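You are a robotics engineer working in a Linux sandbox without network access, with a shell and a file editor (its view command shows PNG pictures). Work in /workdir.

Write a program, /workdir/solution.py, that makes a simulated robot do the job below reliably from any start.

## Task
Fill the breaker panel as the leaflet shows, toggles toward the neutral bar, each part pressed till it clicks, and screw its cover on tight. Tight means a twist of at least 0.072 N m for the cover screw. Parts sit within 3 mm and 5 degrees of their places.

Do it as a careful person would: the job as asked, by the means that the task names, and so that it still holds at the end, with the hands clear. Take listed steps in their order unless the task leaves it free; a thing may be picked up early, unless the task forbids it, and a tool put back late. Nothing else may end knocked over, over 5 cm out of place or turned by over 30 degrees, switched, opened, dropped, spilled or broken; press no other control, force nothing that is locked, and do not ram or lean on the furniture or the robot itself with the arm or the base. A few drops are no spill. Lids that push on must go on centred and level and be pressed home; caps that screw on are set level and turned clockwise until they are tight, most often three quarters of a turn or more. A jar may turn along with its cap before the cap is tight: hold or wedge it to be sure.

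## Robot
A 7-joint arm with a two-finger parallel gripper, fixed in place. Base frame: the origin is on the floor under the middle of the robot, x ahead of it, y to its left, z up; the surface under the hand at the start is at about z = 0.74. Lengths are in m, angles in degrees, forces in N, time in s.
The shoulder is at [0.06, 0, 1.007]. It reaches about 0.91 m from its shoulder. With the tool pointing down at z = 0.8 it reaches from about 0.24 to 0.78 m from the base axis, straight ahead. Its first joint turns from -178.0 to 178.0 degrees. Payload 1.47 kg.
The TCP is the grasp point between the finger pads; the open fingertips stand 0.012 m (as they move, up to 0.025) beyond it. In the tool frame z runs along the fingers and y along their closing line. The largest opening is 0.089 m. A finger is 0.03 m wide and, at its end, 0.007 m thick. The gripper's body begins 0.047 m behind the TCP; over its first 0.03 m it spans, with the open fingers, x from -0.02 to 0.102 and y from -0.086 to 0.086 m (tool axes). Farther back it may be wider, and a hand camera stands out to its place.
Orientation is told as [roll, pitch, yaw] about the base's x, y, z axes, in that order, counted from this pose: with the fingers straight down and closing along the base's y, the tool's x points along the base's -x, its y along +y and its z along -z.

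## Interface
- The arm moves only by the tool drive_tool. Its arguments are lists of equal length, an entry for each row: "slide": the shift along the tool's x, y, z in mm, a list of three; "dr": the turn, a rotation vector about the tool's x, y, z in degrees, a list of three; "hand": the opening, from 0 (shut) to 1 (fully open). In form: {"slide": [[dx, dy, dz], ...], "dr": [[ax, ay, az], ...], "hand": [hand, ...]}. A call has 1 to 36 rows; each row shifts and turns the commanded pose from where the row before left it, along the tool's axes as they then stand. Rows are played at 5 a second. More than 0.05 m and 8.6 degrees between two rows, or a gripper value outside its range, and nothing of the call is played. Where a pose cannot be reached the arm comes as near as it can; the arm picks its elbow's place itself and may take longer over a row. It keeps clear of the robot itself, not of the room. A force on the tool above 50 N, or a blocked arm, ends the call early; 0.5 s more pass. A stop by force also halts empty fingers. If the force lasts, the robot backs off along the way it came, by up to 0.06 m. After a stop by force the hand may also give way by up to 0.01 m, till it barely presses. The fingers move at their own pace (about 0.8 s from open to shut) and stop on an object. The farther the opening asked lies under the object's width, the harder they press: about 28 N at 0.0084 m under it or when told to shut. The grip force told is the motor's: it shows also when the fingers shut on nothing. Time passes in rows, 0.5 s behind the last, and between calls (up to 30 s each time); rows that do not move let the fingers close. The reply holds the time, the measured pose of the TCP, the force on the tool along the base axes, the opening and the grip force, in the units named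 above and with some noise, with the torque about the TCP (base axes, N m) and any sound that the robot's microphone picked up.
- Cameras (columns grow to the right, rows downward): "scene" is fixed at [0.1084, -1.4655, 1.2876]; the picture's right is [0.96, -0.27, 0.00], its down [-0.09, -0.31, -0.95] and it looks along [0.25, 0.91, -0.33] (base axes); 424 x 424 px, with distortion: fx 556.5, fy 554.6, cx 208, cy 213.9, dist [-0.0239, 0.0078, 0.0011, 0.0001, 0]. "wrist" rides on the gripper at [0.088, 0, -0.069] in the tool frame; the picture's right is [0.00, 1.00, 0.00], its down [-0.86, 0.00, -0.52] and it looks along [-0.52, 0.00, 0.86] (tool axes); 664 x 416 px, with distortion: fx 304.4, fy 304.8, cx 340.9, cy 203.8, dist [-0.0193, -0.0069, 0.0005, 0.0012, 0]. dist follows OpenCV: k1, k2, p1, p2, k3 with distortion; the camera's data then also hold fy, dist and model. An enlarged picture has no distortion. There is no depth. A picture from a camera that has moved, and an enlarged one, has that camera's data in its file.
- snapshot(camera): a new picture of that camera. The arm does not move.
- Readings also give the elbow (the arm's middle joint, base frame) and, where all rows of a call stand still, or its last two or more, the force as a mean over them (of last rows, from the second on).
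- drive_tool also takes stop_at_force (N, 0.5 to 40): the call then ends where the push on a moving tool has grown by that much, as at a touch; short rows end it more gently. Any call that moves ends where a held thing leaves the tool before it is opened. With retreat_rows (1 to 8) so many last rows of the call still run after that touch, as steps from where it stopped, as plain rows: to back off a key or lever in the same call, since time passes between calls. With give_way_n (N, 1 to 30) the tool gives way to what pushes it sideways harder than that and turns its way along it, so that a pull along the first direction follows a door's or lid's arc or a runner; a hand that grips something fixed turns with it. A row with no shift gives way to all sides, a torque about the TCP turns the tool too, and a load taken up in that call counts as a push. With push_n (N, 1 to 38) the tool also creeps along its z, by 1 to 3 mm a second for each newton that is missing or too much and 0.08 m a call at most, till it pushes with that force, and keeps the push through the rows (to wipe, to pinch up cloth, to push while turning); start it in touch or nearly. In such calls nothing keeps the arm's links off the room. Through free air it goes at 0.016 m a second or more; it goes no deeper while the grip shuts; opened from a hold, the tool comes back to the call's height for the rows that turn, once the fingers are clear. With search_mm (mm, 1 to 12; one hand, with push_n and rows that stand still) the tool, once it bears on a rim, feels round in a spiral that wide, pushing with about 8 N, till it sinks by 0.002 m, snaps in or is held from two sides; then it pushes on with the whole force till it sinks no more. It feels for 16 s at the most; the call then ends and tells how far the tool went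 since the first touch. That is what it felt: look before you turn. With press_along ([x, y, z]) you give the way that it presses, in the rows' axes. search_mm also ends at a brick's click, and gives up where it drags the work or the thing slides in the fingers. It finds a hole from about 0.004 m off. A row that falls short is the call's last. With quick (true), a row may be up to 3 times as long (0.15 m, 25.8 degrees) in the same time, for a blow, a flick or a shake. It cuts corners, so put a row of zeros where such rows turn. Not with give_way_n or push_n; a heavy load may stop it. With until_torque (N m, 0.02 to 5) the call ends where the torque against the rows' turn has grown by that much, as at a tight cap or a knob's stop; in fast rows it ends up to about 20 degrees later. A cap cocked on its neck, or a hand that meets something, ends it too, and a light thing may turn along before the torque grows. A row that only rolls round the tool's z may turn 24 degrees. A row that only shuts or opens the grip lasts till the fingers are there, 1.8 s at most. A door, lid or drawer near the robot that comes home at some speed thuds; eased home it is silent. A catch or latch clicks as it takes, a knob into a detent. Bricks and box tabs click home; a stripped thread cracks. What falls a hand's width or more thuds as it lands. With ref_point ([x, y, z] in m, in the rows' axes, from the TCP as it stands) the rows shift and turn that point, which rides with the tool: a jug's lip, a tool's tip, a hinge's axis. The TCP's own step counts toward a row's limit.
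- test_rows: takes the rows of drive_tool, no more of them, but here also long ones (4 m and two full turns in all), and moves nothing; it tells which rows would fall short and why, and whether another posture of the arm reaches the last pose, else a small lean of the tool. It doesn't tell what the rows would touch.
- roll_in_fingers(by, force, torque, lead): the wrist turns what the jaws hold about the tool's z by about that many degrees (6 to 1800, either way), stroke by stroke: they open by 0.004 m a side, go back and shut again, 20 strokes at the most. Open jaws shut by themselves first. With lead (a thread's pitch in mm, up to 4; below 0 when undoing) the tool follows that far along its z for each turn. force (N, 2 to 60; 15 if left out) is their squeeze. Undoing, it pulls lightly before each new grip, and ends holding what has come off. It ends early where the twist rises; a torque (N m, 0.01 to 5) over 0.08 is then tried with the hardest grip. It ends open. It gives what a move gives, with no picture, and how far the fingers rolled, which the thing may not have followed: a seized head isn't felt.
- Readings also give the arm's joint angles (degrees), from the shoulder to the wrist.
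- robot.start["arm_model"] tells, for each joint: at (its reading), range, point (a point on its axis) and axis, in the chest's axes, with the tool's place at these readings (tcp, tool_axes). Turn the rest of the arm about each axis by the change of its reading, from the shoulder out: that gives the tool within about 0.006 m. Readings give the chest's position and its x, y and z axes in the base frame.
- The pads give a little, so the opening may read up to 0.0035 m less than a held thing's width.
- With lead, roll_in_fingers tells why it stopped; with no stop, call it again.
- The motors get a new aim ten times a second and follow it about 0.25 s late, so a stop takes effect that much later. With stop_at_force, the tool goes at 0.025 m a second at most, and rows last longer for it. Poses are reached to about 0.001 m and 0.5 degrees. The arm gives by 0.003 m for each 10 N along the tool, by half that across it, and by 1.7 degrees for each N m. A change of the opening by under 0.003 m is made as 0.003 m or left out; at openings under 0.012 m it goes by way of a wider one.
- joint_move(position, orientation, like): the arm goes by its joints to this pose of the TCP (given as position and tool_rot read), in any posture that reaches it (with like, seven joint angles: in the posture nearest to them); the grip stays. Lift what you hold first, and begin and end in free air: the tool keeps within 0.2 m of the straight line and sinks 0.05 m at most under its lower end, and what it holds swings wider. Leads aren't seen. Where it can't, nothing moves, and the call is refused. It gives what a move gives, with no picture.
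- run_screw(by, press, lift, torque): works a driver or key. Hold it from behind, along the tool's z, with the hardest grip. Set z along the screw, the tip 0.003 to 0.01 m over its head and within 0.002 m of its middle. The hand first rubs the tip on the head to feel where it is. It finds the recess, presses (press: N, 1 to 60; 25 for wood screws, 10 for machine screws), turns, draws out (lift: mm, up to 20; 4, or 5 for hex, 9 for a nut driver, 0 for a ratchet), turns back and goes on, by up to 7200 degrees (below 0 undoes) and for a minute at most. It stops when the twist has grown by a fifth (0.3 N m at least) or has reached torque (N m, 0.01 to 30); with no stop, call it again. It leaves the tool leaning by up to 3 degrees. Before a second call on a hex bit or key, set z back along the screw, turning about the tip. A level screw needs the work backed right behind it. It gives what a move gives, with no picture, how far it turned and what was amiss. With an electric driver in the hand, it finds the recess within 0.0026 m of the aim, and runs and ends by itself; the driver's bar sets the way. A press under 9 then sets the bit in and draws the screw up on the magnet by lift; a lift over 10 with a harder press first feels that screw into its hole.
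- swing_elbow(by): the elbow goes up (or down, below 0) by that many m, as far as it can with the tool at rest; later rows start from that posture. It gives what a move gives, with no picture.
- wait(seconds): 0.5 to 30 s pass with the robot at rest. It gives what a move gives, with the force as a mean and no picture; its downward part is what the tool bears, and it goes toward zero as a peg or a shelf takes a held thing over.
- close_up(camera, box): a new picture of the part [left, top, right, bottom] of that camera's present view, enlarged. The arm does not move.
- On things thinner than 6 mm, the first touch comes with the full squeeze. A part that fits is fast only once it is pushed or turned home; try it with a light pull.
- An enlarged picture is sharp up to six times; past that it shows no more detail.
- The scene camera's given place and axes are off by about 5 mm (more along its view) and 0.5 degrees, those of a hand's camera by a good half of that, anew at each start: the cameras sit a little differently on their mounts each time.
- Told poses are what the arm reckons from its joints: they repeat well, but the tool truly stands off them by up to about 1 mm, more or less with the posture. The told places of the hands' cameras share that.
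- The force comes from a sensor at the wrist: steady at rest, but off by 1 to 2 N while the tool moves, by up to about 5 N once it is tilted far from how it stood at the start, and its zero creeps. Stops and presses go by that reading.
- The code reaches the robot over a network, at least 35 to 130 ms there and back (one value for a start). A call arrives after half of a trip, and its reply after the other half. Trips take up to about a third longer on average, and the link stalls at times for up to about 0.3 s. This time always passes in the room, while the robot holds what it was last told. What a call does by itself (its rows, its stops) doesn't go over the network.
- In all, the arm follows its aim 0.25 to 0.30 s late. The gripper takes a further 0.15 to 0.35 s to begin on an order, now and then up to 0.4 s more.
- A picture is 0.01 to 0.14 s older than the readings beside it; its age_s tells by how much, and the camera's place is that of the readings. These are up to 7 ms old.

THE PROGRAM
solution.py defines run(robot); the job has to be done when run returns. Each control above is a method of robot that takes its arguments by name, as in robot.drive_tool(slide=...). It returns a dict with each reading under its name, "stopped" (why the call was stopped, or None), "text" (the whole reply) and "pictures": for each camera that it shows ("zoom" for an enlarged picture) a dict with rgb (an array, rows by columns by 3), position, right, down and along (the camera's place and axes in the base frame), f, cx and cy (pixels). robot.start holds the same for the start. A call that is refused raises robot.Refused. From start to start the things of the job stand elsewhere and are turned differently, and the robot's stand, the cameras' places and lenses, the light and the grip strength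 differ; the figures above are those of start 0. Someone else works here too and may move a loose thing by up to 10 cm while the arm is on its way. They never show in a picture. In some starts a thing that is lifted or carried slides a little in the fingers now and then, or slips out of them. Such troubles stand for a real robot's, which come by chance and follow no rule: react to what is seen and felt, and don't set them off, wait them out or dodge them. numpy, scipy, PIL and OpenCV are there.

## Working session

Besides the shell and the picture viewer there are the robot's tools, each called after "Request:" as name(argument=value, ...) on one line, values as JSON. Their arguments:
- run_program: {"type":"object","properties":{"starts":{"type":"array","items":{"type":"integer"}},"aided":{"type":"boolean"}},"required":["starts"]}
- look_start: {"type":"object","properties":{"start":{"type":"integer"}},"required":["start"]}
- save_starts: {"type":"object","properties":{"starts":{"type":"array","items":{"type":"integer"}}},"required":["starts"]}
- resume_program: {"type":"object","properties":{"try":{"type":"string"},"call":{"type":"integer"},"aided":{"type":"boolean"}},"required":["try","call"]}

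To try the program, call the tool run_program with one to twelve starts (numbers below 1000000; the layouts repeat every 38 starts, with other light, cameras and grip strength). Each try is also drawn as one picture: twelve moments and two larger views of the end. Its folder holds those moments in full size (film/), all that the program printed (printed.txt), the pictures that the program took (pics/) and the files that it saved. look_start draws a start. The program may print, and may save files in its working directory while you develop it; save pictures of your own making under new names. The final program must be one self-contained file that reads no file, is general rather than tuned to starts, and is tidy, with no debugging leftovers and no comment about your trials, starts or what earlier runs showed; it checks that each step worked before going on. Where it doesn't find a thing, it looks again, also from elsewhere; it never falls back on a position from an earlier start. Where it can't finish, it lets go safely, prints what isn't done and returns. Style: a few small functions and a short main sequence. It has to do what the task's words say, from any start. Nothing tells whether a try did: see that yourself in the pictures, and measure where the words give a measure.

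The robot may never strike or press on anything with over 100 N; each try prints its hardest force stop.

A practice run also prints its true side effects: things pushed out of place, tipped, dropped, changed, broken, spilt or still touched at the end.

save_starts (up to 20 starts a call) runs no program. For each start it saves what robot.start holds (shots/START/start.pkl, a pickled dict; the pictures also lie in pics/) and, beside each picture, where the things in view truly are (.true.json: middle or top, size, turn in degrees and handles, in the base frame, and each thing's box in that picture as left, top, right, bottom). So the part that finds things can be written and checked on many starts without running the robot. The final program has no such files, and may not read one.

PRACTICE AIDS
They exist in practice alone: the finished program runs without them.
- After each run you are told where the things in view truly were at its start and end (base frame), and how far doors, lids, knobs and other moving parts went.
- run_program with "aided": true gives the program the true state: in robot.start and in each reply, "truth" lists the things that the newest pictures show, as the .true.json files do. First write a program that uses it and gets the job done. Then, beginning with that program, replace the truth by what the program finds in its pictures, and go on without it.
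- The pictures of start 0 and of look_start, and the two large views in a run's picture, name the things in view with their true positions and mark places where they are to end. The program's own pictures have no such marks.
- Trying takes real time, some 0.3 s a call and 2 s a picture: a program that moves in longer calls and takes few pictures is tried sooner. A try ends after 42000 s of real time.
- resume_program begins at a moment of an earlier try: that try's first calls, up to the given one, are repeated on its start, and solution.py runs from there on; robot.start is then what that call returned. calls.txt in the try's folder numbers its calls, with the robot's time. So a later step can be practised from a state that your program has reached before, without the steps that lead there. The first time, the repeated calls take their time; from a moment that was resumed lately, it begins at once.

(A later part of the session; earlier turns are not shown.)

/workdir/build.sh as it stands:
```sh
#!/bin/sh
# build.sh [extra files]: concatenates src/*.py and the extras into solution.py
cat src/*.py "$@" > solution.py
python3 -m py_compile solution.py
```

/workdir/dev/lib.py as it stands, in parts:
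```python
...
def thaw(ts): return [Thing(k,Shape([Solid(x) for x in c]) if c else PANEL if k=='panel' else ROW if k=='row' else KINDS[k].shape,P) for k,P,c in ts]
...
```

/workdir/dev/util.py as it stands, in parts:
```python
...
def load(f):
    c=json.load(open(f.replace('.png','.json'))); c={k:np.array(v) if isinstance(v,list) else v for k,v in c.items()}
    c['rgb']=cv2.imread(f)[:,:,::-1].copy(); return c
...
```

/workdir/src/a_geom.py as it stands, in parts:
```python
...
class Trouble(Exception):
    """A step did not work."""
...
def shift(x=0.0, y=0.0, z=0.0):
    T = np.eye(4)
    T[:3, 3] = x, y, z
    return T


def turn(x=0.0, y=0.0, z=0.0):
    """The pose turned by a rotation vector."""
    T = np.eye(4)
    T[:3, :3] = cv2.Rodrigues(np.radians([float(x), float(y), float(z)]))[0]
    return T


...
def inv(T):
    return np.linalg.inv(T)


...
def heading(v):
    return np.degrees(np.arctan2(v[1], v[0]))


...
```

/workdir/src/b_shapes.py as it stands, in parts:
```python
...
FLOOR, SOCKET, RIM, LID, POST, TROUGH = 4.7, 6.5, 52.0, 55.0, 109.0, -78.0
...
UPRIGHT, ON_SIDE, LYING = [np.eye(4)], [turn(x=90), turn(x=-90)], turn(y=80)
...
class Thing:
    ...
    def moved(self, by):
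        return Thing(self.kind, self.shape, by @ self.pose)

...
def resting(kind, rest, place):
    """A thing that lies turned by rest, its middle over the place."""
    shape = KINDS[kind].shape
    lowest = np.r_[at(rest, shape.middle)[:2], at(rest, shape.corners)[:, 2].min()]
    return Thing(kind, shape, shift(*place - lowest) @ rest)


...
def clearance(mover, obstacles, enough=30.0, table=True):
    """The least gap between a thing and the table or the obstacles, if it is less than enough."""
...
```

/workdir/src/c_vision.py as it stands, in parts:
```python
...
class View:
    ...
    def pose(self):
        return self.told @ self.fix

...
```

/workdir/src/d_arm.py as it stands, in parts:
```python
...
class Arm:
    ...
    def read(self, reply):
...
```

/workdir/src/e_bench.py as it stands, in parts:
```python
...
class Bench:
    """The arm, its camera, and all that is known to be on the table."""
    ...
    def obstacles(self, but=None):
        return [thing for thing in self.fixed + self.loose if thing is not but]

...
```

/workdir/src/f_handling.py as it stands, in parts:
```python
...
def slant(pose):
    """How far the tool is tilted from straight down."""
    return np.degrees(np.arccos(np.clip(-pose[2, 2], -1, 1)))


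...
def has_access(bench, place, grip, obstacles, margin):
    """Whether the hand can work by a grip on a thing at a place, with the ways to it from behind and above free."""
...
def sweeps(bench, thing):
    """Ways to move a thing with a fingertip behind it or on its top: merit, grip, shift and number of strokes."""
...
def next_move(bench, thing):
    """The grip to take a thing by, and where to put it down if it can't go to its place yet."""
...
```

```bash
cd /workdir && cat dev/debug.py dev/m8.py dev/full.py dev/t_sp.py dev/lib.py dev/F dev/tr.sh; nproc
```

```text
# ======== dev only
import pickle, time, sys, glob, traceback
class Rec:
    def __init__(s,r): s.r=r; s.start=r.start; s.Refused=r.Refused; s.n=0; s.clock=0; s.log=open('log.txt','w'); s.views=[]
    def __getattr__(s,name):
        f=getattr(s.r,name)
        def g(**k):
            try: r=f(**k)
            except s.Refused as e: s.log.write(f'   refused {name} {str(e)[:80]}\n'); raise
            if name=='test_rows':
                s.n+=1
                if 'every row is in reach' not in r: s.log.write(f'   test_rows {r["text"][18:30]} {r["text"].split("(")[1][:32]}\n')
                return r
            s.n+=1; s.clock=r.get('clock',s.clock); s.last=r
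            if 'position' in r:
                ex=[l[:170 if 'limit' in l else 60] for l in r['text'].split('\n') if not l.startswith(('stops so far','hardest press','clock','position','tool_rot','force','mean force','moment','grip_','joint','elbow','chest'))]
                o={a:b for a,b in k.items() if a not in('slide','dr','hand','position','orientation','like')}
                s.log.write(f"  {s.n} {s.clock} {name[:5]}{len(k.get('hand',[]))} {o or ''} {np.round(np.multiply(r['position'],1000),1).tolist()} {r['tool_rot']} F{r.get('mean force',r['force'])} M{r['moment']} w{r['grip_width']*1000:.1f} J{[round(j) for j in r['joint angles']]} {ex or ''}\n"); s.log.flush()
            return r
        return g
R=None
def log(*a):
    t=' '.join(str(np.round(x,2).tolist()) if isinstance(x,(np.ndarray,float,np.floating)) else str(x) for x in a); R.log.write(f'[{R.n} {R.clock}] {t}\n'); R.log.flush()
def six(T): return np.r_[T[:3,3],rotvec(T)].round(1)
_pic=Bench.picture
def picture(s,*a,**k):
    v=_pic(s,*a,**k); v.n=R.n; cv2.imwrite(f'v{R.n:04d}.png',v.rgb.astype(np.uint8)[:,:,::-1])
    R.views.append(dict(n=R.n,told=v.told,f=v.f,centre=v.centre,hand=v.hand.pose,w=s.arm.width,fix=s.fix.copy(),who='<'.join(f.name for f in traceback.extract_stack()[-2:-7:-1] if f.name not in('g','<listcomp>')),things=freeze(s.fixed+s.loose),load=freeze([s.arm.load] if s.arm.load else []),table=freeze([s.table] if s.table else []),fits=[]))
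    pickle.dump(R.views,open('views.pkl','wb')); return v
Bench.picture=picture
def freeze(ts): return [(x.kind,x.pose.copy(),None if x.shape is PANEL or (x.kind in KINDS and x.shape is KINDS[x.kind].shape) else [o.corners for o in x.shape.solids]) for x in ts]
def thaw(ts): return [Thing(k,Shape([Solid(x) for x in c]) if c else PANEL if k=='panel' else KINDS[k].shape,P) for k,P,c in ts]
def fitlog(_fit):
  def fit(thing,views,slack,*a,**k):
    P=thing.pose.copy(); q=_fit(thing,views,slack,*a,**k); who=sys._getframe(1).f_code.co_name
    if who not in('spot','fallen','calibrate','leaflet_in','refit','screw_near'):
        A=k.get('axes'); A=np.eye(4) if A is None else A; C=shift(*at(P,thing.shape.middle)); C[:3,:3]=A[:3,:3]
        log('fit',who,thing.kind,'q',float(q),six(inv(C)@thing.pose@inv(P)@C)); R.views[-1]['fits'].append(('row' if thing.shape is ROW else thing.kind,P,thing.pose.copy(),q)); pickle.dump(R.views,open('views.pkl','wb'))
    return q
  return fit
fit=fitlog(fit); refit=fitlog(refit)
_glide=Arm.glide
def glide(s,*a):
    t=time.process_time(); r=_glide(s,*a); log('glide',r,'cpu',time.process_time()-t); return r
Arm.glide=glide
def traced(name):
    f=globals()[name]
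    def g(*a,**k):
        t=time.process_time()
        try: r=f(*a,**k)
        except Trouble as e: log(name,'TROUBLE',e); raise
        if name=='next_move': log(name,a[1].kind,a[1].middle.round(),'w',r[0].width,'play',r[0].play,'flaw',r[0].flaw,'slant',slant(a[1].pose@r[0].pose),*(('->',slant(r[1].pose@r[0].pose),r[1].middle.round()) if r[1] else ()),'cpu',time.process_time()-t)
        elif name=='locate': log(name,r.kind,r.middle.round(1),'up',r.pose[2,:3].round(1),'stray'*r.stray)
        elif name=='fallen': log(name,a[2],*((r.middle.round(),r.pose[2,:3].round(1),edge_quality(a[0],r,a[3])) if r else [None]),'cpu',time.process_time()-t)
        elif name=='screws_on': log(name,[at(inv(a[2].pose),x.middle).round().tolist() for x in r])
        elif name=='screw_near': log(name,*((at(inv(a[2].pose),r.pose[:3,3]),r.pose[2,2],edge_quality(a[0],r,a[3])) if r else [None]))
        elif name=='sweep': log('swept cpu',time.process_time()-t)
        elif name=='press': log(name,r,'aim-off',(inv(a[1])@a[0].pose)[:3,3])
        elif name=='survey': log(name,[(x.kind,*x.middle[:2].round().astype(int).tolist()) for x in a[0].loose],'cpu',time.process_time()-t)
        elif name=='calibrate': log(name,r,six(a[0].pose))
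        return r
    globals()[name]=g
for name in ('next_move','locate','survey','calibrate','take','put','press_home','recover','fit_cover','set_screw','tighten','fallen','screws_on','screw_near','press','clear_box','sweep'): traced(name)
def checkpoint(b,tag):
    pickle.dump(dict(n=R.n,fix=b.fix,mounts=b.mounts,mount=b.mount,lens={k:v for k,v in b.lens.items()},fixed=freeze(b.fixed),loose=freeze(b.loose),table=freeze([b.table]),wanted=b.wanted,aim=b.arm.aim,opening=b.arm.opening,pose=b.arm.pose,kin=b.arm.kinematics.__dict__,last={k:v for k,v in R.last.items() if k!='pictures'},arm={k:getattr(b.arm,k) for k in('pose','width','joints','force','moment','stopped','text')}),open(f'ck_{tag}.pkl','wb')); log('CHECKPOINT',tag)
def restore(robot,path):
    d=pickle.load(open(path,'rb')); b=Bench.__new__(Bench); a=b.arm=Arm.__new__(Arm); a.robot=b.robot=robot; a.kinematics=Kinematics.__new__(Kinematics); a.kinematics.__dict__=d['kin']; a.load=None
    a.__dict__.update(d['arm']); a.aim=d['aim']; a.opening=d['opening']; b.fix=d['fix']; b.mounts=d.get('mounts',[d['mount']]); b.lens=d['lens']; b.fixed=thaw(d['fixed']); b.loose=thaw(d['loose']); b.table=thaw(d['table'])[0]; b.panel=b.fixed[1]; b.wanted=d['wanted']; b.surveys=1; R.n=d['n']
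    return b
def drop_screw(b,rng):
    arm=b.arm; fetch(b,'screw')
    spot_=at(b.panel.pose,[*rng.uniform([-100,-105],[50,105]),75])
    pose=frame(spot_,arm.aim[:3,1],-UP)
    arm.move(arm.raised(arm.aim,110),15); b.hover(pose,lifted); arm.move(pose@shift(z=25),8,stop_at_force=4)
    arm.load=None; arm.grip(20); arm.move(lifted(arm.aim)); log('DROP',at(inv(b.panel.pose),spot_))
def run(robot):
    global R; R=robot=Rec(robot)
    b=Bench(robot); begin(b); seed=int(abs(robot.start['position'][1]*1e4+b.panel.pose[0,3]*100)); rng=np.random.default_rng(seed)
    for k in range(5):
        if not persist(b,clear_box): break
        if k<4 and not persist(b,drop_screw,rng): break
    withdraw(b)
ATTEMPTS=3
_run=run
def run(robot):
    global R; R=Rec(robot)
    _persist=persist
    def logged(b,step,*a):
        log('STEP',step.__name__,*a); return _persist(b,step,*a)
    globals()['persist']=logged
    try: _run(R)
    except Exception: log('CRASH',traceback.format_exc()); raise
    log('END')
exec(open('/workdir/dev/lib.py').read())
import types
def bench_for(s,things):
    st=pickle.load(open(f'/workdir/shots/{s}/start.pkl','rb')); b=Bench(types.SimpleNamespace(start=st)); b.fixed=things; b.panel=things[1]; return b
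if __name__=='__main__':
  for s in map(int,sys.argv[1].split(',')):
    V=views_of(f'033_start{s}','panel_views')
    for v in V: v.fix=V[-1].fix
    kinds=[l.split()[3] for l in open(f'runs/033_start{s}/log.txt') if ' DROP ' in l]; found=[]
    for k,kind in enumerate(kinds,1):
        vs=V[6*k:6*k+6]
        if len(vs)<6: break
        known=[t for t in thaw(vs[0].d['things']) if t.kind not in('screw',)]; b=bench_for(s,known); b.table=thaw(vs[0].d['table'])[0]
        t=fallen(vs,V[:6],kind,known+found[:0],at(known[1].pose,PANEL.middle),100+KINDS[kind].shape.radius)
        if not t: print(s,kind,None); continue
        b.loose=[t]; t0=time.time()
        try: g,goal=next_move(b,t); print(s,kind,t.pose[2,:3].round(1),'w',g.width,g.play,'flaw',round(g.flaw),'slant',round(slant(t.pose@g.pose)),goal and (round(slant(goal.pose@g.pose)),goal.pose[2,:3].round().tolist()),round(time.time()-t0,1),flush=True)
        except Trouble as e: print(s,kind,e,round(time.time()-t0,1))
import pickle,time,glob,json,sys,os
exec(''.join(open(f).read() for f in sorted(glob.glob('/workdir/src/*.py'))))
def mk(d,fix,w=89):
    T=d['told']; return View(dict(position=T[:3,3]/1000,down=T[:3,1],along=T[:3,2],f=d['f'],cx=d['centre'][0],cy=d['centre'][1],rgb=d['rgb']),fix,hand_at(d['hand'],d.get('w',w)))
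def draw(v,things,scale=1):
    im=cv2.resize(v.rgb.astype(np.uint8)[:,:,::-1],None,fx=scale,fy=scale,interpolation=cv2.INTER_CUBIC)
    for t in things:
        m,h=edge_pieces(v,t,[])
        for a,b in zip(v.pixels(at(t.pose,m-h)),v.pixels(at(t.pose,m+h))):
            cv2.line(im,tuple((((a+.5)*scale-.5)*16).round().astype(int)),tuple((((b+.5)*scale-.5)*16).round().astype(int)),(0,255,0) if t.kind!='other' else (255,0,255),1,cv2.LINE_AA,4)
    return im
def sheet(ims,n,out='/tmp/a.png',s=1):
    ims=[cv2.resize(i,None,fx=s,fy=s,interpolation=cv2.INTER_AREA) for i in ims]
    h=max(i.shape[0] for i in ims);w=max(i.shape[1] for i in ims)
    M=np.zeros((h*((len(ims)+n-1)//n),w*n,3),np.uint8)
    for k,i in enumerate(ims): M[k//n*h:k//n*h+i.shape[0],k%n*w:k%n*w+i.shape[1]]=i
    cv2.imwrite(out,M)
def survey(s):
    f=sorted(glob.glob(f'/workdir/runs/*_start{s}/survey.pkl'))[-1]; d=pickle.load(open(f,'rb'))
    fix=np.eye(4); cal=[mk(x,fix) for x in d['cal']]; sv=[mk(x,fix,0) for x in d['survey']]
    p=Thing('panel',PANEL,pickle.load(open('/workdir/dev/panels.pkl','rb'))[s]); p.pose[2,3]=740; calibrate(p,cal+([sv[2]] if len(cal)<6 else [])); survey.leaflet=mk(d['leaflet'],fix) if 'leaflet' in d else None
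    return p,cal,sv

def truth(s):
    out={}
    for c in ('scene','wrist'):
        for t in json.load(open(f'/workdir/shots/{s}/pics/000_{c}.true.json'))['things']: out[tuple(t['centre'])]=t
    return list(out.values())
def dims(make,p0,cases,spans=(1.5,1,.6,.6),free=(1,1,0,0,0,1)):
    """cases: list of (view, pose, others); make(params)->(lines, occluding shape or None). Fits params and a small pose change per case."""
    p=np.array(p0,float); n=len(p); fr=np.nonzero(free)[0]; X=np.zeros((len(cases),6))
    for span in spans:
        lines,occ=make(p); lines=np.array(lines,float); mid,half,idx=pieces(lines,7); frac=np.linalg.norm(mid-lines[idx,0],axis=1)/np.linalg.norm(lines[idx,1]-lines[idx,0],axis=1); M=[]
        for k,(v,pose,others) in enumerate(cases):
            P=pose@motion(X[k]); ok=v.sees(at(P,mid),others+([Thing('x',occ,P)] if occ else []))
            if ok.sum()<6: continue
            f,ac,w=edges_near(v,at(P,mid[ok]),half[ok]@P[:3,:3].T,span); M.append((k,ok,f,ac,w/v.scale(P[:3,3])/(.3*span)))
        def res(x):
            L=np.array(make(x[:n],True)[0] if make.__code__.co_argcount>1 else make(x[:n])[0],float); m=L[idx,0]+(L[idx,1]-L[idx,0])*frac[:,None]; X[:,fr]=x[n:].reshape(len(cases),-1)
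            return np.concatenate([((cases[k][0].pixels(at(cases[k][1]@motion(X[k]),m[ok]))-f)*ac).sum(1)*w for k,ok,f,ac,w in M]+[(x[:n]-p0)/3,x[n:]/2])
        x=least_squares(res,np.r_[p,X[:,fr].ravel()],loss='cauchy',max_nfev=12).x; res(x); p=x[:n]
    return p,X
def thaw(ts): return [Thing(k,Shape([Solid(x) for x in c]) if c else PANEL if k=='panel' else ROW if k=='row' else KINDS[k].shape,P) for k,P,c in ts]
def views_of(run,who=''):
    out=[]
    for f in sorted(glob.glob(f'/workdir/runs/{run}/views.pkl')):
        for d in pickle.load(open(f,'rb')):
            if who in d['who']:
                d['rgb']=cv2.imread(os.path.dirname(f)+f"/v{d['n']:04d}.png")[:,:,::-1]; v=mk(d,d['fix']); v.d=d; v.tag=f"{f.split('/')[-2]}:{d['n']}"; out.append(v)
    return out
def label(im,t): cv2.putText(im,t,(4,16),0,.55,(0,255,255),1,cv2.LINE_AA); return im
#!/bin/sh
sed -E 's/stop_at_force/saf/; s/until_torque/ut/; s/ M\[[^]]*\]//; s/ J\[[^]]*\]//; s/: the force on the tool.*//' | cut -c1-${1:-150}
#!/bin/sh
# tr.sh run [lines before]: the troubles of a run with the lines before them
for f in runs/$1*/log.txt; do echo "== $f"; grep -B${2:-3} -E "TROUBLE|left the tool|END" $f | grep -v CHECKP | sed -E 's/ M\[[^]]*\]//; s/stop_at_force/saf/' | cut -c1-${3:-170}; done
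2
```

```bash
cd /workdir && cat src/b_shapes.py | sed -n 1,219p
```

```text
# ---------------------------------------------------------------- shapes

def pieces(lines, length):
    """Cuts lines into pieces; gives their middles, half lengths as vectors and line numbers."""
    way = lines[:, 1] - lines[:, 0]
    count = np.ceil(np.linalg.norm(way, axis=1) / length).astype(int)
    line = np.repeat(np.arange(len(lines)), count)
    part = (np.concatenate([np.arange(n) for n in count]) + 0.5) / count[line]
    return lines[line, 0] + way[line] * part[:, None], way[line] / count[line, None] / 2, line


class Solid:
    """A convex body with its face planes and its edges."""

    def __init__(self, corners, dark=False):
        self.corners, self.dark = np.array(corners, float), dark
        hull = ConvexHull(self.corners)
        self.planes = np.unique(hull.equations.round(5), axis=0)
        self.faces, self.outward = self.corners[hull.simplices], hull.equations[:, :3]
        ends, normals = [], []
        for i, neighbours in enumerate(hull.neighbors):
            for k, j in enumerate(neighbours):
                if j > i and hull.equations[i, :3] @ hull.equations[j, :3] < 0.9999:
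                    ends.append(self.corners[np.delete(hull.simplices[i], k)])
                    normals.append(hull.equations[[i, j], :3])
        self.ends, self.normals = np.array(ends), np.array(normals)
        self.points = np.vstack([self.corners, pieces(self.ends, 6 if np.ptp(self.corners, axis=0).max() > 31 else 2.5)[0]])


class Shape:
    """Solids, and the lines to look for if these are not the solids' own edges."""

    def __init__(self, solids, lines=None):
        self.solids, self.lines = solids, None if lines is None else np.array(lines, float)
        self.corners = np.vstack([s.corners for s in solids])
        self.middle = (self.corners.min(0) + self.corners.max(0)) / 2
        self.radius = np.linalg.norm(self.corners - self.middle, axis=1).max()
        self.planes = np.vstack([s.planes for s in solids])
        self.firsts = np.cumsum([0] + [len(s.planes) for s in solids[:-1]])
        self.ends = np.vstack([s.ends for s in solids])
        self.normals = np.vstack([s.normals for s in solids])
        self.points = np.vstack([s.points for s in solids])

    def distance(self, points):
        """How far each point lies outside, at least."""
        heights = points @ self.planes[:, :3].T + self.planes[:, 3]
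        return np.maximum.reduceat(heights, self.firsts, axis=1).min(1)

    def screen(self, points, eye):
        """At what share of its way to the eye each point gets past this shape; 0 if that is not in the way."""
        height = points @ self.planes[:, :3].T + self.planes[:, 3] + 0.25
        rise = (eye - points) @ self.planes[:, :3].T + 1e-9
        enter = np.maximum.reduceat(np.where(rise < 0, -height / rise, 0), self.firsts, axis=1)
        leave = np.minimum.reduceat(np.where(rise > 0, -height / rise, 1), self.firsts, axis=1)
        return np.where(np.maximum(enter, 0) < np.minimum(leave, 1), leave, 0).max(1)

    def skin(self):
        """Places spread evenly over the surface, from the middle; their normals, and which of them are dark."""
        rng = np.random.default_rng(0)
        faces = np.vstack([s.faces for s in self.solids])
        normals = np.vstack([s.outward for s in self.solids])
        dark = np.concatenate([[s.dark] * len(s.faces) for s in self.solids])
        areas = np.linalg.norm(np.cross(faces[:, 1] - faces[:, 0], faces[:, 2] - faces[:, 0]), axis=1).cumsum()
        face = np.searchsorted(areas, np.linspace(0, areas[-1], 400))
        places = np.einsum("pc,pck->pk", rng.dirichlet([1, 1, 1], len(face)), faces[face])
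        bare = self.distance(places + normals[face]) > 0.2
        return places[bare] - self.middle, normals[face][bare], dark[face][bare].astype(int)

    def outline(self, eye):
        """The lines that show from the eye: creases and contours."""
        if self.lines is not None:
            return self.lines
        facing = np.einsum("efk,ek->ef", self.normals, eye - self.ends[:, 0]) > 0
        crease = (self.normals[:, 0] * self.normals[:, 1]).sum(1) < 0.9
        return self.ends[(facing[:, 0] != facing[:, 1]) | (facing[:, 0] & crease)]


def cuboid(x, y, z, dark=False):
    """Each extent is a pair of limits, or one number for as much to either side."""
    return Solid(list(itertools.product(*[(-e, e) if np.isscalar(e) else e for e in (x, y, z)])), dark)


def ring(radius, z, x=0.0, y=0.0, n=16):
    angles = np.arange(n) * 2 * np.pi / n
    return np.c_[x + radius * np.cos(angles), y + radius * np.sin(angles), np.full(n, z)]


def lathe(*profile, n=16):
    return Solid(np.vstack([ring(radius, z, n=n) for radius, z in profile]))


def loop(corners):
    return list(zip(corners, np.roll(corners, 1, axis=0)))


def rectangle(x, y, z):
    return np.array([[x[0], y[0], z], [x[1], y[0], z], [x[1], y[1], z], [x[0], y[1], z]], float)


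# The panel's frame lies on the table under the middle socket: x away from the neutral bar, y along the row.
LEAFLET_ORDER = ("blue", "red", "green", "white", "red", "blue", "red")
SLOTS = 25.4 * np.arange(3, -4, -1)
FLOOR, SOCKET, RIM, LID, POST, TROUGH = 4.7, 6.5, 52.0, 55.0, 109.0, -78.0
CONTACTS = [rectangle((-15, 15), (y - 6, y + 6), SOCKET) for y in SLOTS]
PANEL = Shape(
    [cuboid((-120, -117), 125, (0, RIM)), cuboid((67, 70), 125, (0, RIM)),
     cuboid((-120, 70), (122, 125), (0, RIM)), cuboid((-120, 70), (-125, -122), (0, RIM)),
     cuboid(11, (98, 122), (0, RIM)), cuboid(11, (-122, -98), (0, RIM)),
     cuboid((-120, 70), 125, (0, FLOOR)), cuboid(32, 88.5, (0, SOCKET - 0.1)),
     cuboid((30.2, 32), 88.5, (0, 12.8)), cuboid((-32, -30.2), 88.5, (0, 12.8)),
     *[cuboid(32, np.clip((y - 2, y + 2), -88.5, 88.5), (0, 12.8)) for y in 25.4 * np.arange(-3.5, 4)],
     cuboid((TROUGH - 9.5, TROUGH + 9.5), 53, (0, 25.4)),
     cuboid((-36, -14), (125, 146), (0, 12)), cuboid((-36, -14), (-146, -125), (0, 12))],
    [line for corners in CONTACTS + [rectangle((-11, 11), (y - 11, y + 11), RIM) for y in (POST, -POST)]
     for line in loop(corners)])

# The cover's frame is the panel's when it is on, lifted to the rim.
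LABELS = [rectangle((27.5, 44), (y - 10.7, y + 10.7), 3.1) for y in SLOTS]
HANDLE = -37.0
COVER = Shape(
    [cuboid((-120, -20), 125, (0, 3)), cuboid((20, 70), 125, (0, 3)),
     cuboid(20, (89.7, 125), (0, 3)), cuboid(20, (-125, -89.7), (0, 3)),
     cuboid((HANDLE - 6, HANDLE + 6), 24, (3, 21), dark=True)],
    [line for corners in LABELS + [rectangle((-119.7, 70), (-124.8, 124.8), 3),
                                   rectangle((-20, 20), (-89.7, 89.7), 3)]
     for line in loop(corners)])

# A breaker stands on its frame's origin as in the panel, its toggle toward -x.
BLANK = Shape([cuboid(29.5, 9.3, (0, 6.3), dark=True), cuboid(35.6, 11.9, (6.3, 30), dark=True),
               cuboid(35.6, 11.9, (30, 44.9)),
               Solid(np.vstack([rectangle((-x, x), (-y, y), z)
                                for x, y, z in ((19, 12.25, 44.9), (19, 12.25, 59.5), (17.5, 10.75, 61))]))])
BREAKER = Shape(BLANK.solids + [Solid([[x + lean, y, z] for x in (-8.3, -2.3) for y in (-5.6, 5.6)
                                       for lean, z in ((0, 61), (-4.1, 70.8))], dark=True)])
ROW = Shape([Solid(at(shift(0, y, SOCKET), solid.corners)) for colour, y in zip(LEAFLET_ORDER, SLOTS)
             for solid in (BLANK if colour == "white" else BREAKER).solids[1:]])
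BAR = Shape([cuboid(6, 50, 8)] + [Solid(np.vstack([ring(2.7, z, y=y, n=8) for z in (8, 11)]))
                                  for y in 12.0 * np.arange(-3.5, 4)])
# A screw's frame lies in the middle of its head, the shank along -z.
SCREW = Shape([lathe((4.5, -2), (4.5, 0.8), (3.5, 2)), lathe((1.6, -16), (2.4, -15.2), (2.4, -2))])
LEAFLET = Shape([Solid([[x, y, z] for y in (-210, 210) for x, z in ((0, 0), (153, 265), (158, 265), (193, 0))])],
                loop(np.array([[0, -210, 1], [0, 210, 1], [153, 210, 265], [153, -210, 265]])))

Kind = collections.namedtuple("Kind", "shape colour rests")
UPRIGHT, ON_SIDE, LYING = [np.eye(4)], [turn(x=90), turn(x=-90)], turn(y=80)
KINDS = {"leaflet": Kind(LEAFLET, "white", UPRIGHT), "cover": Kind(COVER, "white", UPRIGHT),
         **{colour: Kind(BREAKER, colour, UPRIGHT + ON_SIDE) for colour in ("red", "blue", "green")},
         "white": Kind(BLANK, "white", UPRIGHT + ON_SIDE),
         "bar": Kind(BAR, "white", [turn(y=roll) for roll in (0, 90, -90, 180)]),
         "screw": Kind(SCREW, "white", [LYING])}
WRIST = Shape([lathe((30, -55), (55, -25), (55, 25), (30, 55), n=6)])


@functools.lru_cache(maxsize=None)
def hand_shape(opening):
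    """The gripper with its camera and the last link, in the tool frame."""
    half, tip = opening / 2, tip_reach(opening)
    solids = [Solid([[x * s, y, z] for s in (1, -1) for y in (53, -53) for x, z in ((24, -43), (38, -150))]),
              cuboid((-58, -30), 20, (-122, -78)), lathe((45, -150), (45, -295), n=8),
              Solid([[x, y, z] for y in (14, -14) for x, z in ((74, -78), (95, -58), (108, -85), (35, -128))])]
    for s in (1, -1):
        knuckle = (half, tip - 53), (half + 32, tip - 53)
        links = (*knuckle, (half + 13, tip - 39)), (*knuckle, (56 + 0.74 * half, -33 - 0.66 * half), (50, -92))
        solids += [cuboid(15, sorted((s * half, s * (half + 7))), (tip - 10, tip)),
                   cuboid(15, sorted((s * half, s * (half + 13))), (tip - 50, tip - 10)),
                   *[Solid([[x, s * y, z] for x in (8, -8) for y, z in link]) for link in links]]
    return Shape(solids)


class Thing:
    """A shape at a pose; it is stray if it does not lie flat on the table."""

    def __init__(self, kind, shape, pose, stray=False):
        self.kind, self.shape, self.pose, self.stray = kind, shape, pose, stray

    @property
    def middle(self):
        return at(self.pose, self.shape.middle)

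    @property
    def lowest(self):
        return at(self.pose, self.shape.corners)[:, 2].min()

    def moved(self, by):
        return Thing(self.kind, self.shape, by @ self.pose)

    def nudged(self, six, axes=np.eye(4)):
        """The thing shifted along the axes and turned about them at its middle."""
        pivot = shift(*self.middle - axes[:3, 3]) @ axes
        return self.moved(pivot @ motion(six) @ inv(pivot))

    def turned(self, angle):
        return self.nudged((0, 0, 0, 0, 0, angle))


def resting(kind, rest, place):
    """A thing that lies turned by rest, its middle over the place."""
    shape = KINDS[kind].shape
    lowest = np.r_[at(rest, shape.middle)[:2], at(rest, shape.corners)[:, 2].min()]
    return Thing(kind, shape, shift(*place - lowest) @ rest)


def hand_at(pose, opening):
    return Thing("hand", hand_shape(round(opening)), pose)


def clearance(mover, obstacles, enough=30.0, table=True):
    """The least gap between a thing and the table or the obstacles, if it is less than enough."""
    points = at(mover.pose, mover.shape.points)
    least = min(enough, points[:, 2].min() - TABLE) if table else enough
    for other in obstacles:
        near = np.linalg.norm(points - other.middle, axis=1) < other.shape.radius + enough
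        if near.any():
            least = min(least, other.shape.distance(at(inv(other.pose), points[near])).min(),
                        mover.shape.distance(at(inv(mover.pose) @ other.pose, other.shape.corners)).min())
    return least
```

```bash
cd /workdir && cat src/d_arm.py
```

```text
# ---------------------------------------------------------------- the arm

class Kinematics:
    """The arm's joints, from the model that the robot tells."""

    def __init__(self, start):
        model = start["arm_model"]
        chest = shift(*np.multiply(start["chest position"], 1000))
        chest[:3, :3] = np.transpose(start["chest axes"])
        self.zero = np.radians(model["at"])
        self.low, self.high = np.radians(model["range"]).T + [[0.06], [-0.06]]
        self.points = at(chest, np.multiply(model["point"], 1000))
        self.axes = np.array([unit(chest[:3, :3] @ axis) for axis in model["axis"]])
        self.tool = chest @ frame(np.multiply(model["tcp"], 1000), *model["tool_axes"][1:])

    def forward(self, joints):
        """The tool's pose, and a point and the direction of each joint's axis."""
        T, points, axes = np.eye(4), np.zeros((7, 3)), np.zeros((7, 3))
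        for i, change in enumerate(joints - self.zero):
            points[i], axes[i] = at(T, self.points[i]), T[:3, :3] @ self.axes[i]
            T[:3, :3] = T[:3, :3] @ cv2.Rodrigues(self.axes[i] * change)[0]
            T[:3, 3] = points[i] - T[:3, :3] @ self.points[i]
        return T @ self.tool, points, axes

    def wrist(self, joints):
        return Thing("wrist", WRIST, shift(*self.forward(joints)[1][5]))

    def follow(self, goal, joints, relax=0):
        """The joint angles near the given ones that reach the goal, or None."""
        rest = joints
        for step in range(relax + 20):
            T, points, axes = self.forward(joints)
            error = np.r_[(goal - T)[:3, 3] / 250, cv2.Rodrigues(goal[:3, :3] @ T[:3, :3].T)[0].ravel()]
            if step >= relax and np.abs(error).max() < 1e-3:
                return joints
            J = np.vstack([cross(axes, T[:3, 3] - points).T / 250, axes.T])
            back = J.T @ inv(J @ J.T + (2e-4 + 0.02 * error @ error) * np.eye(6))
            change = back @ error + (step < relax) * 0.4 * (np.eye(7) - back @ J) @ (rest - joints)
            joints = np.clip(joints + change / max(1, 2 * np.abs(change).max()), self.low, self.high)
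        return None

    def posture(self, goal):
        """Joint angles that reach the goal with the elbow up, or None."""
        wrist = at(goal, [0, 0, -247]) - self.points[0]
        if np.linalg.norm(wrist) > 720:
            return None
        swing = np.arctan2(wrist[1], wrist[0])
        side = np.array([-np.sin(swing), np.cos(swing), 0])
        roll = np.arctan2(-goal[:3, 0] @ side, -goal[:3, 1] @ side)
        for last in (roll, -roll) if abs(roll) > 2.2 else (roll,):
            joints = self.follow(goal, np.array([swing, 0, 0, 1.7, 0, 1.6, np.clip(last, -2.8, 2.8)]), relax=6)
            if joints is not None:
                return joints
        return None

    def ways_up(self, joints):
        """Ever longer series of postures that take the hand up and away from where a posture has it."""
        pose, shoulder = self.forward(joints)[0], self.points[0]
        way = shoulder + 450 * unit((pose[:3, 3] - shoulder) * [1, 1, 0]) + 100 * UP - pose[:3, 3]
        raised = [self.follow(shift(*share * way) @ pose, joints) for share in (0.2, 0.5)]
        raised = [posture for posture in raised if posture is not None]
        tucked = np.array([joints[0], -0.3, 0, 1.5, 0, 1.8, joints[6]])
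        return [[]] + [[posture] for posture in raised] + [raised[-1:] + [tucked]]


def rows_through(start, poses):
    """The rows of drive_tool that lead through the poses, and the pose where they end."""
    rows = {"slide": [], "dr": []}
    for goal in poses:
        step = inv(start) @ goal
        rows["slide"].append(step[:3, 3].round(1).tolist())
        rows["dr"].append(rotvec(step).round(1).tolist())
        start = start @ shift(*rows["slide"][-1]) @ turn(*rows["dr"][-1])
    return rows, start


class Arm:
    """The robot's moves; aim is the commanded pose, pose the measured one, load a held thing in the tool frame."""

    def __init__(self, robot):
        self.robot, self.kinematics, self.load = robot, Kinematics(robot.start), None
        self.read(robot.start)
        self.aim, self.opening = self.pose, self.width

    def read(self, reply):
        self.pose = shift(*np.multiply(reply["position"], 1000))
        self.pose[:3, :3] = Rotation.from_euler("xyz", reply["tool_rot"], degrees=True).as_matrix() @ DOWN[:3, :3]
        self.width, self.joints = 1000 * reply["grip_width"], np.radians(reply["joint angles"])
        self.force, self.moment = np.array(reply.get("mean force", reply["force"])), np.array(reply["moment"])
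        self.stopped, self.text = reply["stopped"], reply["text"]
        if self.load and (self.width < 3 or "left the tool" in self.text):
            lost, self.load, self.aim = self.load, None, self.pose
            raise Trouble(f"the {lost.kind} part has slipped out")

    def drive(self, poses, **options):
        """Goes through the poses, a row for each; tells why it was stopped, if it was."""
        for first in range(0, len(poses), 36):
            rows, self.aim = rows_through(self.aim, poses[first:first + 36])
            hand = [min(1.0, self.opening / 89)] * len(rows["dr"])
            self.read(self.robot.drive_tool(**rows, hand=hand, **options))
            if self.stopped:
                self.aim = self.pose
                break
        return self.stopped

    def move(self, goal, step=30.0, **options):
        return self.drive(between(self.aim, goal, step), **options)

    def reaches(self, poses):
        """Whether the robot finds that it gets through the poses."""
        rows, _ = rows_through(self.aim, poses[::-(len(poses) // 36 + 1)][::-1])
        return "every row is in reach" in self.robot.test_rows(**rows, hand=[0] * len(rows["dr"]))

    def grip(self, opening):
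        self.opening = opening
        self.drive([self.aim] * 2)

    def jump(self, joints, splits=3):
        """Goes to a posture by the joints, in parts if the robot refuses the whole; tells whether it got there."""
        goal = self.kinematics.forward(joints)[0]
        angles = Rotation.from_matrix((goal @ DOWN)[:3, :3]).as_euler("xyz", degrees=True)
        try:
            self.read(self.robot.joint_move(position=(goal[:3, 3] / 1000).tolist(), orientation=angles.tolist(),
                                            like=np.degrees(joints).tolist()))
        except self.robot.Refused:
            return splits > 0 and self.jump((self.joints + joints) / 2, splits - 1) and self.jump(joints, splits - 1)
        self.aim = goal
        return self.arrived()

    def arrived(self):
        there = not self.stopped and np.hypot(*gap(self.pose, self.aim)) < 6
        if not there:
            self.aim = self.pose
        if self.stopped:
            raise Trouble(f"the arm was stopped: {self.stopped}")
        return there

    def movers(self, pose):
        return [hand_at(pose, self.width)] + ([self.load.moved(pose)] if self.load else [])

    def room(self, joints, obstacles):
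        """The least gap that the hand, its load and the wrist keep in a posture."""
        movers = self.movers(self.kinematics.forward(joints)[0]) + [self.kinematics.wrist(joints)]
        return min(clearance(mover, obstacles) for mover in movers)

    def copes(self, poses, obstacles):
        """Whether the arm gets through the poses from the posture that it has, with its wrist clear."""
        joints = self.joints
        for pose in poses:
            joints = self.kinematics.follow(pose, joints)
            if joints is None or clearance(self.kinematics.wrist(joints), obstacles) < 10:
                return False
        return True

    def way_is_clear(self, stops, obstacles):
        margin = min(15.0, self.room(stops[0], obstacles) - 2, self.room(stops[-1], obstacles) - 2)
        for first, last in zip(stops, stops[1:]):
            count = 2 + int(np.abs(last - first) @ [20, 20, 10, 15, 8, 8, 4])
            if any(self.room(joints, obstacles) < margin for joints in np.linspace(first, last, count)[1:]):
                return False
        return True

    def swing(self, joints, obstacles):
        """Goes to a posture by the joints, on the lowest way that is clear; tells whether it got there."""
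        ways = itertools.product(*[enumerate(self.kinematics.ways_up(end)) for end in (self.joints, joints)])
        for (_, up), (_, down) in sorted(ways, key=lambda way: way[0][0] + way[1][0]):
            stops = up + down[::-1] + [joints]
            if self.way_is_clear([self.joints] + stops, obstacles):
                return all(self.jump(stop) for stop in stops)
        return False

    def raised(self, pose, level):
        """The tool's pose straight over a pose, with all that it moves that far over the table at least."""
        return shift(z=max(0, TABLE + level - min(mover.lowest for mover in self.movers(pose)))) @ pose

    def low_ways(self, goal):
        """Level ways from over where the tool is to over the goal, the lowest and shortest first."""
        short = (heading(goal[:3, 1]) - heading(self.aim[:3, 1]) + 180) % 360 - 180
        for level, spin in itertools.product((40, 70, 100, 140, 300), (short, short - np.copysign(360, short))):
            first, last = self.raised(self.aim, level), self.raised(goal, level)
            way = last[:3, 3] - first[:3, 3]
            for before, after in ((0, 1), (0, 0), (1, 0)):
                begin, end = shift(*before * way) @ first, shift(*-after * way) @ last
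                yield [first] + between(first, begin, 30) + between(begin, end, 30, spin) + between(end, last, 30)

    def glide(self, goals, obstacles):
        """Goes by rows to over the first of the goals, on a way from which it gets to all; tells whether it did."""
        for way in self.low_ways(goals[0]):
            movers = (mover for pose in way for mover in self.movers(pose))
            if (all(clearance(mover, obstacles, 12) >= 12 for mover in movers)
                    and self.copes(way + goals, obstacles) and self.reaches(way + goals)):
                self.drive(between(self.aim, way[0], 15) + way)
                return self.arrived() and self.copes(goals, obstacles)
        return False

    def travel(self, joints, obstacles):
        """Takes the tool to where a posture has it."""
        if self.swing(joints, obstacles):
            return
        goal = self.kinematics.forward(joints)[0]
        if self.glide([goal], obstacles):
            self.move(goal)
            return
        self.glide([frame(self.raised(self.aim, 150)[:3, 3], self.aim[:3, 1], -UP)], obstacles)
        if not self.swing(joints, obstacles):
            raise Trouble("no clear way for the arm")
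```

```bash
cd /workdir && cat > dev/t_cov.py <<'EOF'
exec(open('/workdir/dev/lib.py').read())
import types
def bench_for(s,things):
    st=pickle.load(open(f'/workdir/shots/{s}/start.pkl','rb')); b=Bench(types.SimpleNamespace(start=st)); b.fixed=things[:3]; b.loose=[t for t in things[3:] if t.kind!='screw']; b.panel=things[1]; return b
run_=sys.argv[1]; N=int(sys.argv[2]); seed=int(sys.argv[3])
D=pickle.load(open(f'runs/{run_}/views.pkl','rb')); d=[x for x in D if x['table'] and len(x['things'])>8][0]
b=bench_for(int(run_.split('start')[1])%38,thaw(d['things'])); b.table=thaw(d['table'])[0]; print('panel',b.panel.pose[:3,3].round(),round(heading(b.panel.pose[:3,0])))
rng=np.random.default_rng(seed)
def sweep(bench,thing):
    others=bench.obstacles(thing); k=0
    for m,grip,way,strokes in sorted(sweeps(bench,thing),key=lambda o:bench.rng.uniform(0,5)-o[0]):
        k+=1
        if all(has_access(bench,shift(*way*share),grip,others,1.2) for share in (0,1,.7,.4,.2)):
            raise Trouble(f'sweep strokes {strokes} way {(inv(b.panel.pose)[:3,:3]@way).round()} width {grip.width} k {k}')
    raise Trouble('NOTHING')
base=list(b.loose); n=0
while n<N:
    xy=rng.uniform([-115,-120],[65,120]); z=SOCKET if abs(xy[0])<30 and abs(xy[1])<88 else FLOOR
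    t=resting('screw',turn(z=rng.uniform(0,360))@LYING,np.r_[xy,z]).moved(b.panel.pose); t.stray=True
    if clearance(t.moved(shift(z=.3)),[b.panel],table=False)<0: continue
    n+=1; b.loose=base+[t]; t0=time.process_time(); P=inv(b.panel.pose)@t.pose
    s=f'{P[:3,3].round().tolist()} shank {round(heading(-P[:3,2]))}'
    try:
        g,goal=next_move(b,t); G=inv(b.panel.pose)@t.pose@g.pose
        print(s,'grip flaw',round(g.flaw),'open',9+g.play,'slant',round(slant(G)),'askew',round(abs(g.pose[2,1]),2),round(time.process_time()-t0,1),flush=True)
    except Trouble as e: print(s,e,round(time.process_time()-t0,1),flush=True)
EOF
(OMP_NUM_THREADS=1 timeout 550 python3 dev/t_cov.py 039_start42 40 0 > /tmp/c1.txt 2>&1 &) ; OMP_NUM_THREADS=1 timeout 550 python3 dev/t_cov.py 039_start52 40 1 > /tmp/c2.txt 2>&1; sleep 5; cat /tmp/c1.txt /tmp/c2.txt
```

```text
panel [485. -80. 740.] 0
[6.0, -53.0, 12.0] shank -165 grip flaw 23 open 24 slant 16 askew 0.95 6.2
[-12.0, 53.0, 12.0] shank 16 grip flaw 23 open 24 slant 16 askew 0.95 7.1
[60.0, 76.0, 10.0] shank -179 grip flaw 1 open 14 slant 0 askew 0.02 8.0
[38.0, -119.0, 10.0] shank 83 NOTHING 32.7
[-90.0, 85.0, 10.0] shank 15 grip flaw 1 open 14 slant 0 askew 0.0 1.2
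[3.0, -28.0, 12.0] shank 179 grip flaw 16 open 24 slant 24 askew 0.98 5.8
[13.0, -21.0, 12.0] shank -131 grip flaw 13 open 21 slant 24 askew 0.65 4.3
[-54.0, 23.0, 10.0] shank -64 grip flaw 8 open 23 slant 0 askew 0.89 2.0
[40.0, -70.0, 10.0] shank 44 grip flaw 23 open 21 slant 32 askew 0.69 7.1
[-98.0, 73.0, 10.0] shank 103 grip flaw 9 open 24 slant 0 askew 0.98 2.2
[-65.0, 93.0, 10.0] shank -159 grip flaw 2 open 14 slant 0 askew 0.1 1.4
[-61.0, -82.0, 10.0] shank -18 grip flaw 0 open 14 slant 0 askew 0.05 1.4
[-36.0, -69.0, 10.0] shank -147 grip flaw 21 open 19 slant 0 askew 0.53 5.5
[-84.0, 111.0, 10.0] shank -49 grip flaw 7 open 21 slant 0 askew 0.65 1.7
[-43.0, 109.0, 10.0] shank 0 sweep strokes 3 way [-28. -11.   0.] width 50 k 1203 15.7
[56.0, -16.0, 10.0] shank 93 grip flaw 9 open 24 slant 0 askew 0.98 6.7
[-42.0, 50.0, 10.0] shank 76 grip flaw 10 open 24 slant 0 askew 0.96 1.6
[52.0, -99.0, 10.0] shank 82 sweep strokes 1 way [ 0. 18.  0.] width 50 k 189 11.3
[59.0, 113.0, 10.0] shank -175 sweep strokes 3 way [ -7. -17.   0.] width 50 k 3406 18.0
[47.0, 114.0, 10.0] shank 165 sweep strokes 3 way [ 11. -28.   0.] width 50 k 2953 20.7
[-83.0, 109.0, 10.0] shank 140 grip flaw 6 open 20 slant 0 askew 0.57 1.1
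[29.0, 109.0, 10.0] shank -84 sweep strokes 1 way [18. -0.  0.] width 50 k 629 11.5
[-113.0, 51.0, 10.0] shank 41 NOTHING 32.0
[-97.0, 85.0, 10.0] shank -156 grip flaw 2 open 14 slant 0 askew 0.1 1.1
[-46.0, -18.0, 10.0] shank 168 grip flaw 4 open 15 slant 0 askew 0.21 1.2
[50.0, -61.0, 10.0] shank -135 grip flaw 7 open 21 slant 0 askew 0.69 8.1
[-46.0, 71.0, 10.0] shank 46 grip flaw 6 open 19 slant 0 askew 0.5 1.1
[51.0, -34.0, 10.0] shank 19 grip flaw 3 open 17 slant 0 askew 0.32 6.5
[-35.0, 100.0, 10.0] shank -164 grip flaw 24 open 16 slant 12 askew 0.29 13.1
[59.0, -95.0, 10.0] shank 131 sweep strokes 1 way [ -0. -18.   0.] width 50 k 2224 12.4
[-111.0, -26.0, 10.0] shank -25 sweep strokes 1 way [ -0. -18.   0.] width 50 k 2586 14.7
[-55.0, -60.0, 10.0] shank 131 grip flaw 5 open 18 slant 8 askew 0.43 1.0
[40.0, 8.0, 10.0] shank -56 grip flaw 8 open 23 slant 0 askew 0.82 8.7
[40.0, 69.0, 10.0] shank 60 grip flaw 10 open 23 slant 0 askew 0.86 8.6
[57.0, 95.0, 10.0] shank 89 sweep strokes 3 way [ -0. -30.   0.] width 50 k 2165 18.6
[44.0, -55.0, 10.0] shank -129 grip flaw 13 open 22 slant 0 askew 0.76 9.6
[9.0, 57.0, 12.0] shank -120 grip flaw 22 open 19 slant 16 askew 0.49 11.4
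[-50.0, 96.0, 10.0] shank 22 grip flaw 3 open 14 slant 0 askew 0.14 0.8
[-18.0, -75.0, 12.0] shank 9 sweep strokes 3 way [-18.   0.   0.] width 50 k 1714 17.3
[-14.0, -99.0, 10.0] shank 173 NOTHING 34.3
panel [ 485. -130.  740.] 0
[-19.0, 114.0, 10.0] shank -128 sweep strokes 3 way [-28. -11.   0.] width 50 k 3127 27.7
[50.0, -42.0, 10.0] shank -28 grip flaw 5 open 18 slant 0 askew 0.46 13.0
[-58.0, 76.0, 10.0] shank -71 grip flaw 1 open 14 slant 0 askew 0.07 1.4
[-58.0, -83.0, 10.0] shank 169 grip flaw 1 open 14 slant 0 askew 0.07 1.1
[-100.0, 28.0, 10.0] shank 127 sweep strokes 3 way [ 0. 30.  0.] width 50 k 1523 20.1
[-91.0, 70.0, 10.0] shank 66 grip flaw 4 open 14 slant 0 askew 0.1 1.5
[-76.0, -106.0, 10.0] shank 128 grip flaw 4 open 17 slant 0 askew 0.38 1.4
[40.0, -22.0, 10.0] shank 32 grip flaw 6 open 19 slant 0 askew 0.53 13.9
[-69.0, 71.0, 10.0] shank -104 grip flaw 1 open 14 slant 0 askew 0.02 1.2
[38.0, -111.0, 10.0] shank 117 sweep strokes 3 way [17.  7.  0.] width 50 k 1747 24.7
[4.0, -73.0, 12.0] shank -37 sweep strokes 3 way [-50.   0.   0.] width 50 k 1701 25.4
[-101.0, 37.0, 10.0] shank -43 sweep strokes 3 way [ 0. 50.  0.] width 50 k 855 14.9
[44.0, 25.0, 10.0] shank 112 grip flaw 10 open 24 slant 0 askew 0.92 11.3
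[-51.0, 17.0, 10.0] shank -109 grip flaw 8 open 24 slant 0 askew 0.93 1.5
[-101.0, -65.0, 10.0] shank 95 sweep strokes 1 way [ -0. -18.   0.] width 50 k 1895 14.3
[-54.0, -7.0, 10.0] shank -48 grip flaw 8 open 22 slant 0 askew 0.73 1.8
[-97.0, -64.0, 10.0] shank -78 grip flaw 21 open 15 slant 12 askew 0.24 5.3
[-65.0, -48.0, 10.0] shank 28 grip flaw 21 open 18 slant 0 askew 0.46 6.3
[62.0, 59.0, 10.0] shank 105 grip flaw 16 open 24 slant 0 askew 0.95 14.9
[15.0, 3.0, 12.0] shank -152 sweep strokes 3 way [-18.   0.   0.] width 0 k 622 23.2
[57.0, -17.0, 10.0] shank -74 grip flaw 9 open 24 slant 0 askew 0.95 13.6
[37.0, -97.0, 10.0] shank 84 sweep strokes 1 way [ 7. 17.  0.] width 50 k 386 20.2
[-9.0, 46.0, 12.0] shank 8 grip flaw 25 open 24 slant 16 askew 0.98 7.2
[-53.0, -28.0, 10.0] shank 159 grip flaw 3 open 17 slant 0 askew 0.36 1.0
[-55.0, 39.0, 10.0] shank -43 grip flaw 7 open 21 slant 0 askew 0.67 1.1
[-39.0, 2.0, 10.0] shank -174 grip flaw 3 open 14 slant 8 askew 0.1 0.8
[-43.0, 64.0, 10.0] shank -170 grip flaw 3 open 14 slant 8 askew 0.16 0.9
[-98.0, -69.0, 10.0] shank 22 sweep strokes 1 way [ -0. -18.   0.] width 50 k 1650 17.3
[-51.0, 66.0, 10.0] shank 38 grip flaw 5 open 20 slant 0 askew 0.6 1.4
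[-63.0, 75.0, 10.0] shank -90 grip flaw 0 open 14 slant 0 askew 0.01 0.8
[-108.0, 109.0, 10.0] shank 14 sweep strokes 3 way [ 13. -13.   0.] width 50 k 3367 15.1
[-112.0, -81.0, 10.0] shank 63 sweep strokes 1 way [ -0. -18.   0.] width 50 k 2455 15.9
[19.0, -49.0, 12.0] shank -132 sweep strokes 3 way [28. 11.  0.] width 0 k 1130 26.1
[-104.0, -72.0, 10.0] shank -111 grip flaw 24 open 24 slant 0 askew 0.98 6.1
[53.0, 65.0, 10.0] shank 62 grip flaw 9 open 23 slant 0 askew 0.87 13.1
[44.0, 106.0, 10.0] shank -172 sweep strokes 1 way [18. -0.  0.] width 50 k 597 23.8
[-63.0, -103.0, 10.0] shank 87 grip flaw 1 open 14 slant 0 askew 0.06 1.3
[9.0, 27.0, 12.0] shank -168 grip flaw 21 open 24 slant 24 askew 0.96 9.7
[-40.0, -112.0, 10.0] shank -151 sweep strokes 3 way [-18.   0.   0.] width 50 k 2517 15.7
[51.0, -43.0, 10.0] shank -172 grip flaw 1 open 14 slant 0 askew 0.13 0.9
```

```bash
cd /workdir && sed -i 's/^ATTEMPTS=3/ATTEMPTS=8/; s/range(5)/range(4)/; s/k<4/k<3/' dev/m8.py && ./build.sh dev/debug.py dev/m8.py && python3 -m py_compile solution.py
```

```text
(no output)
```

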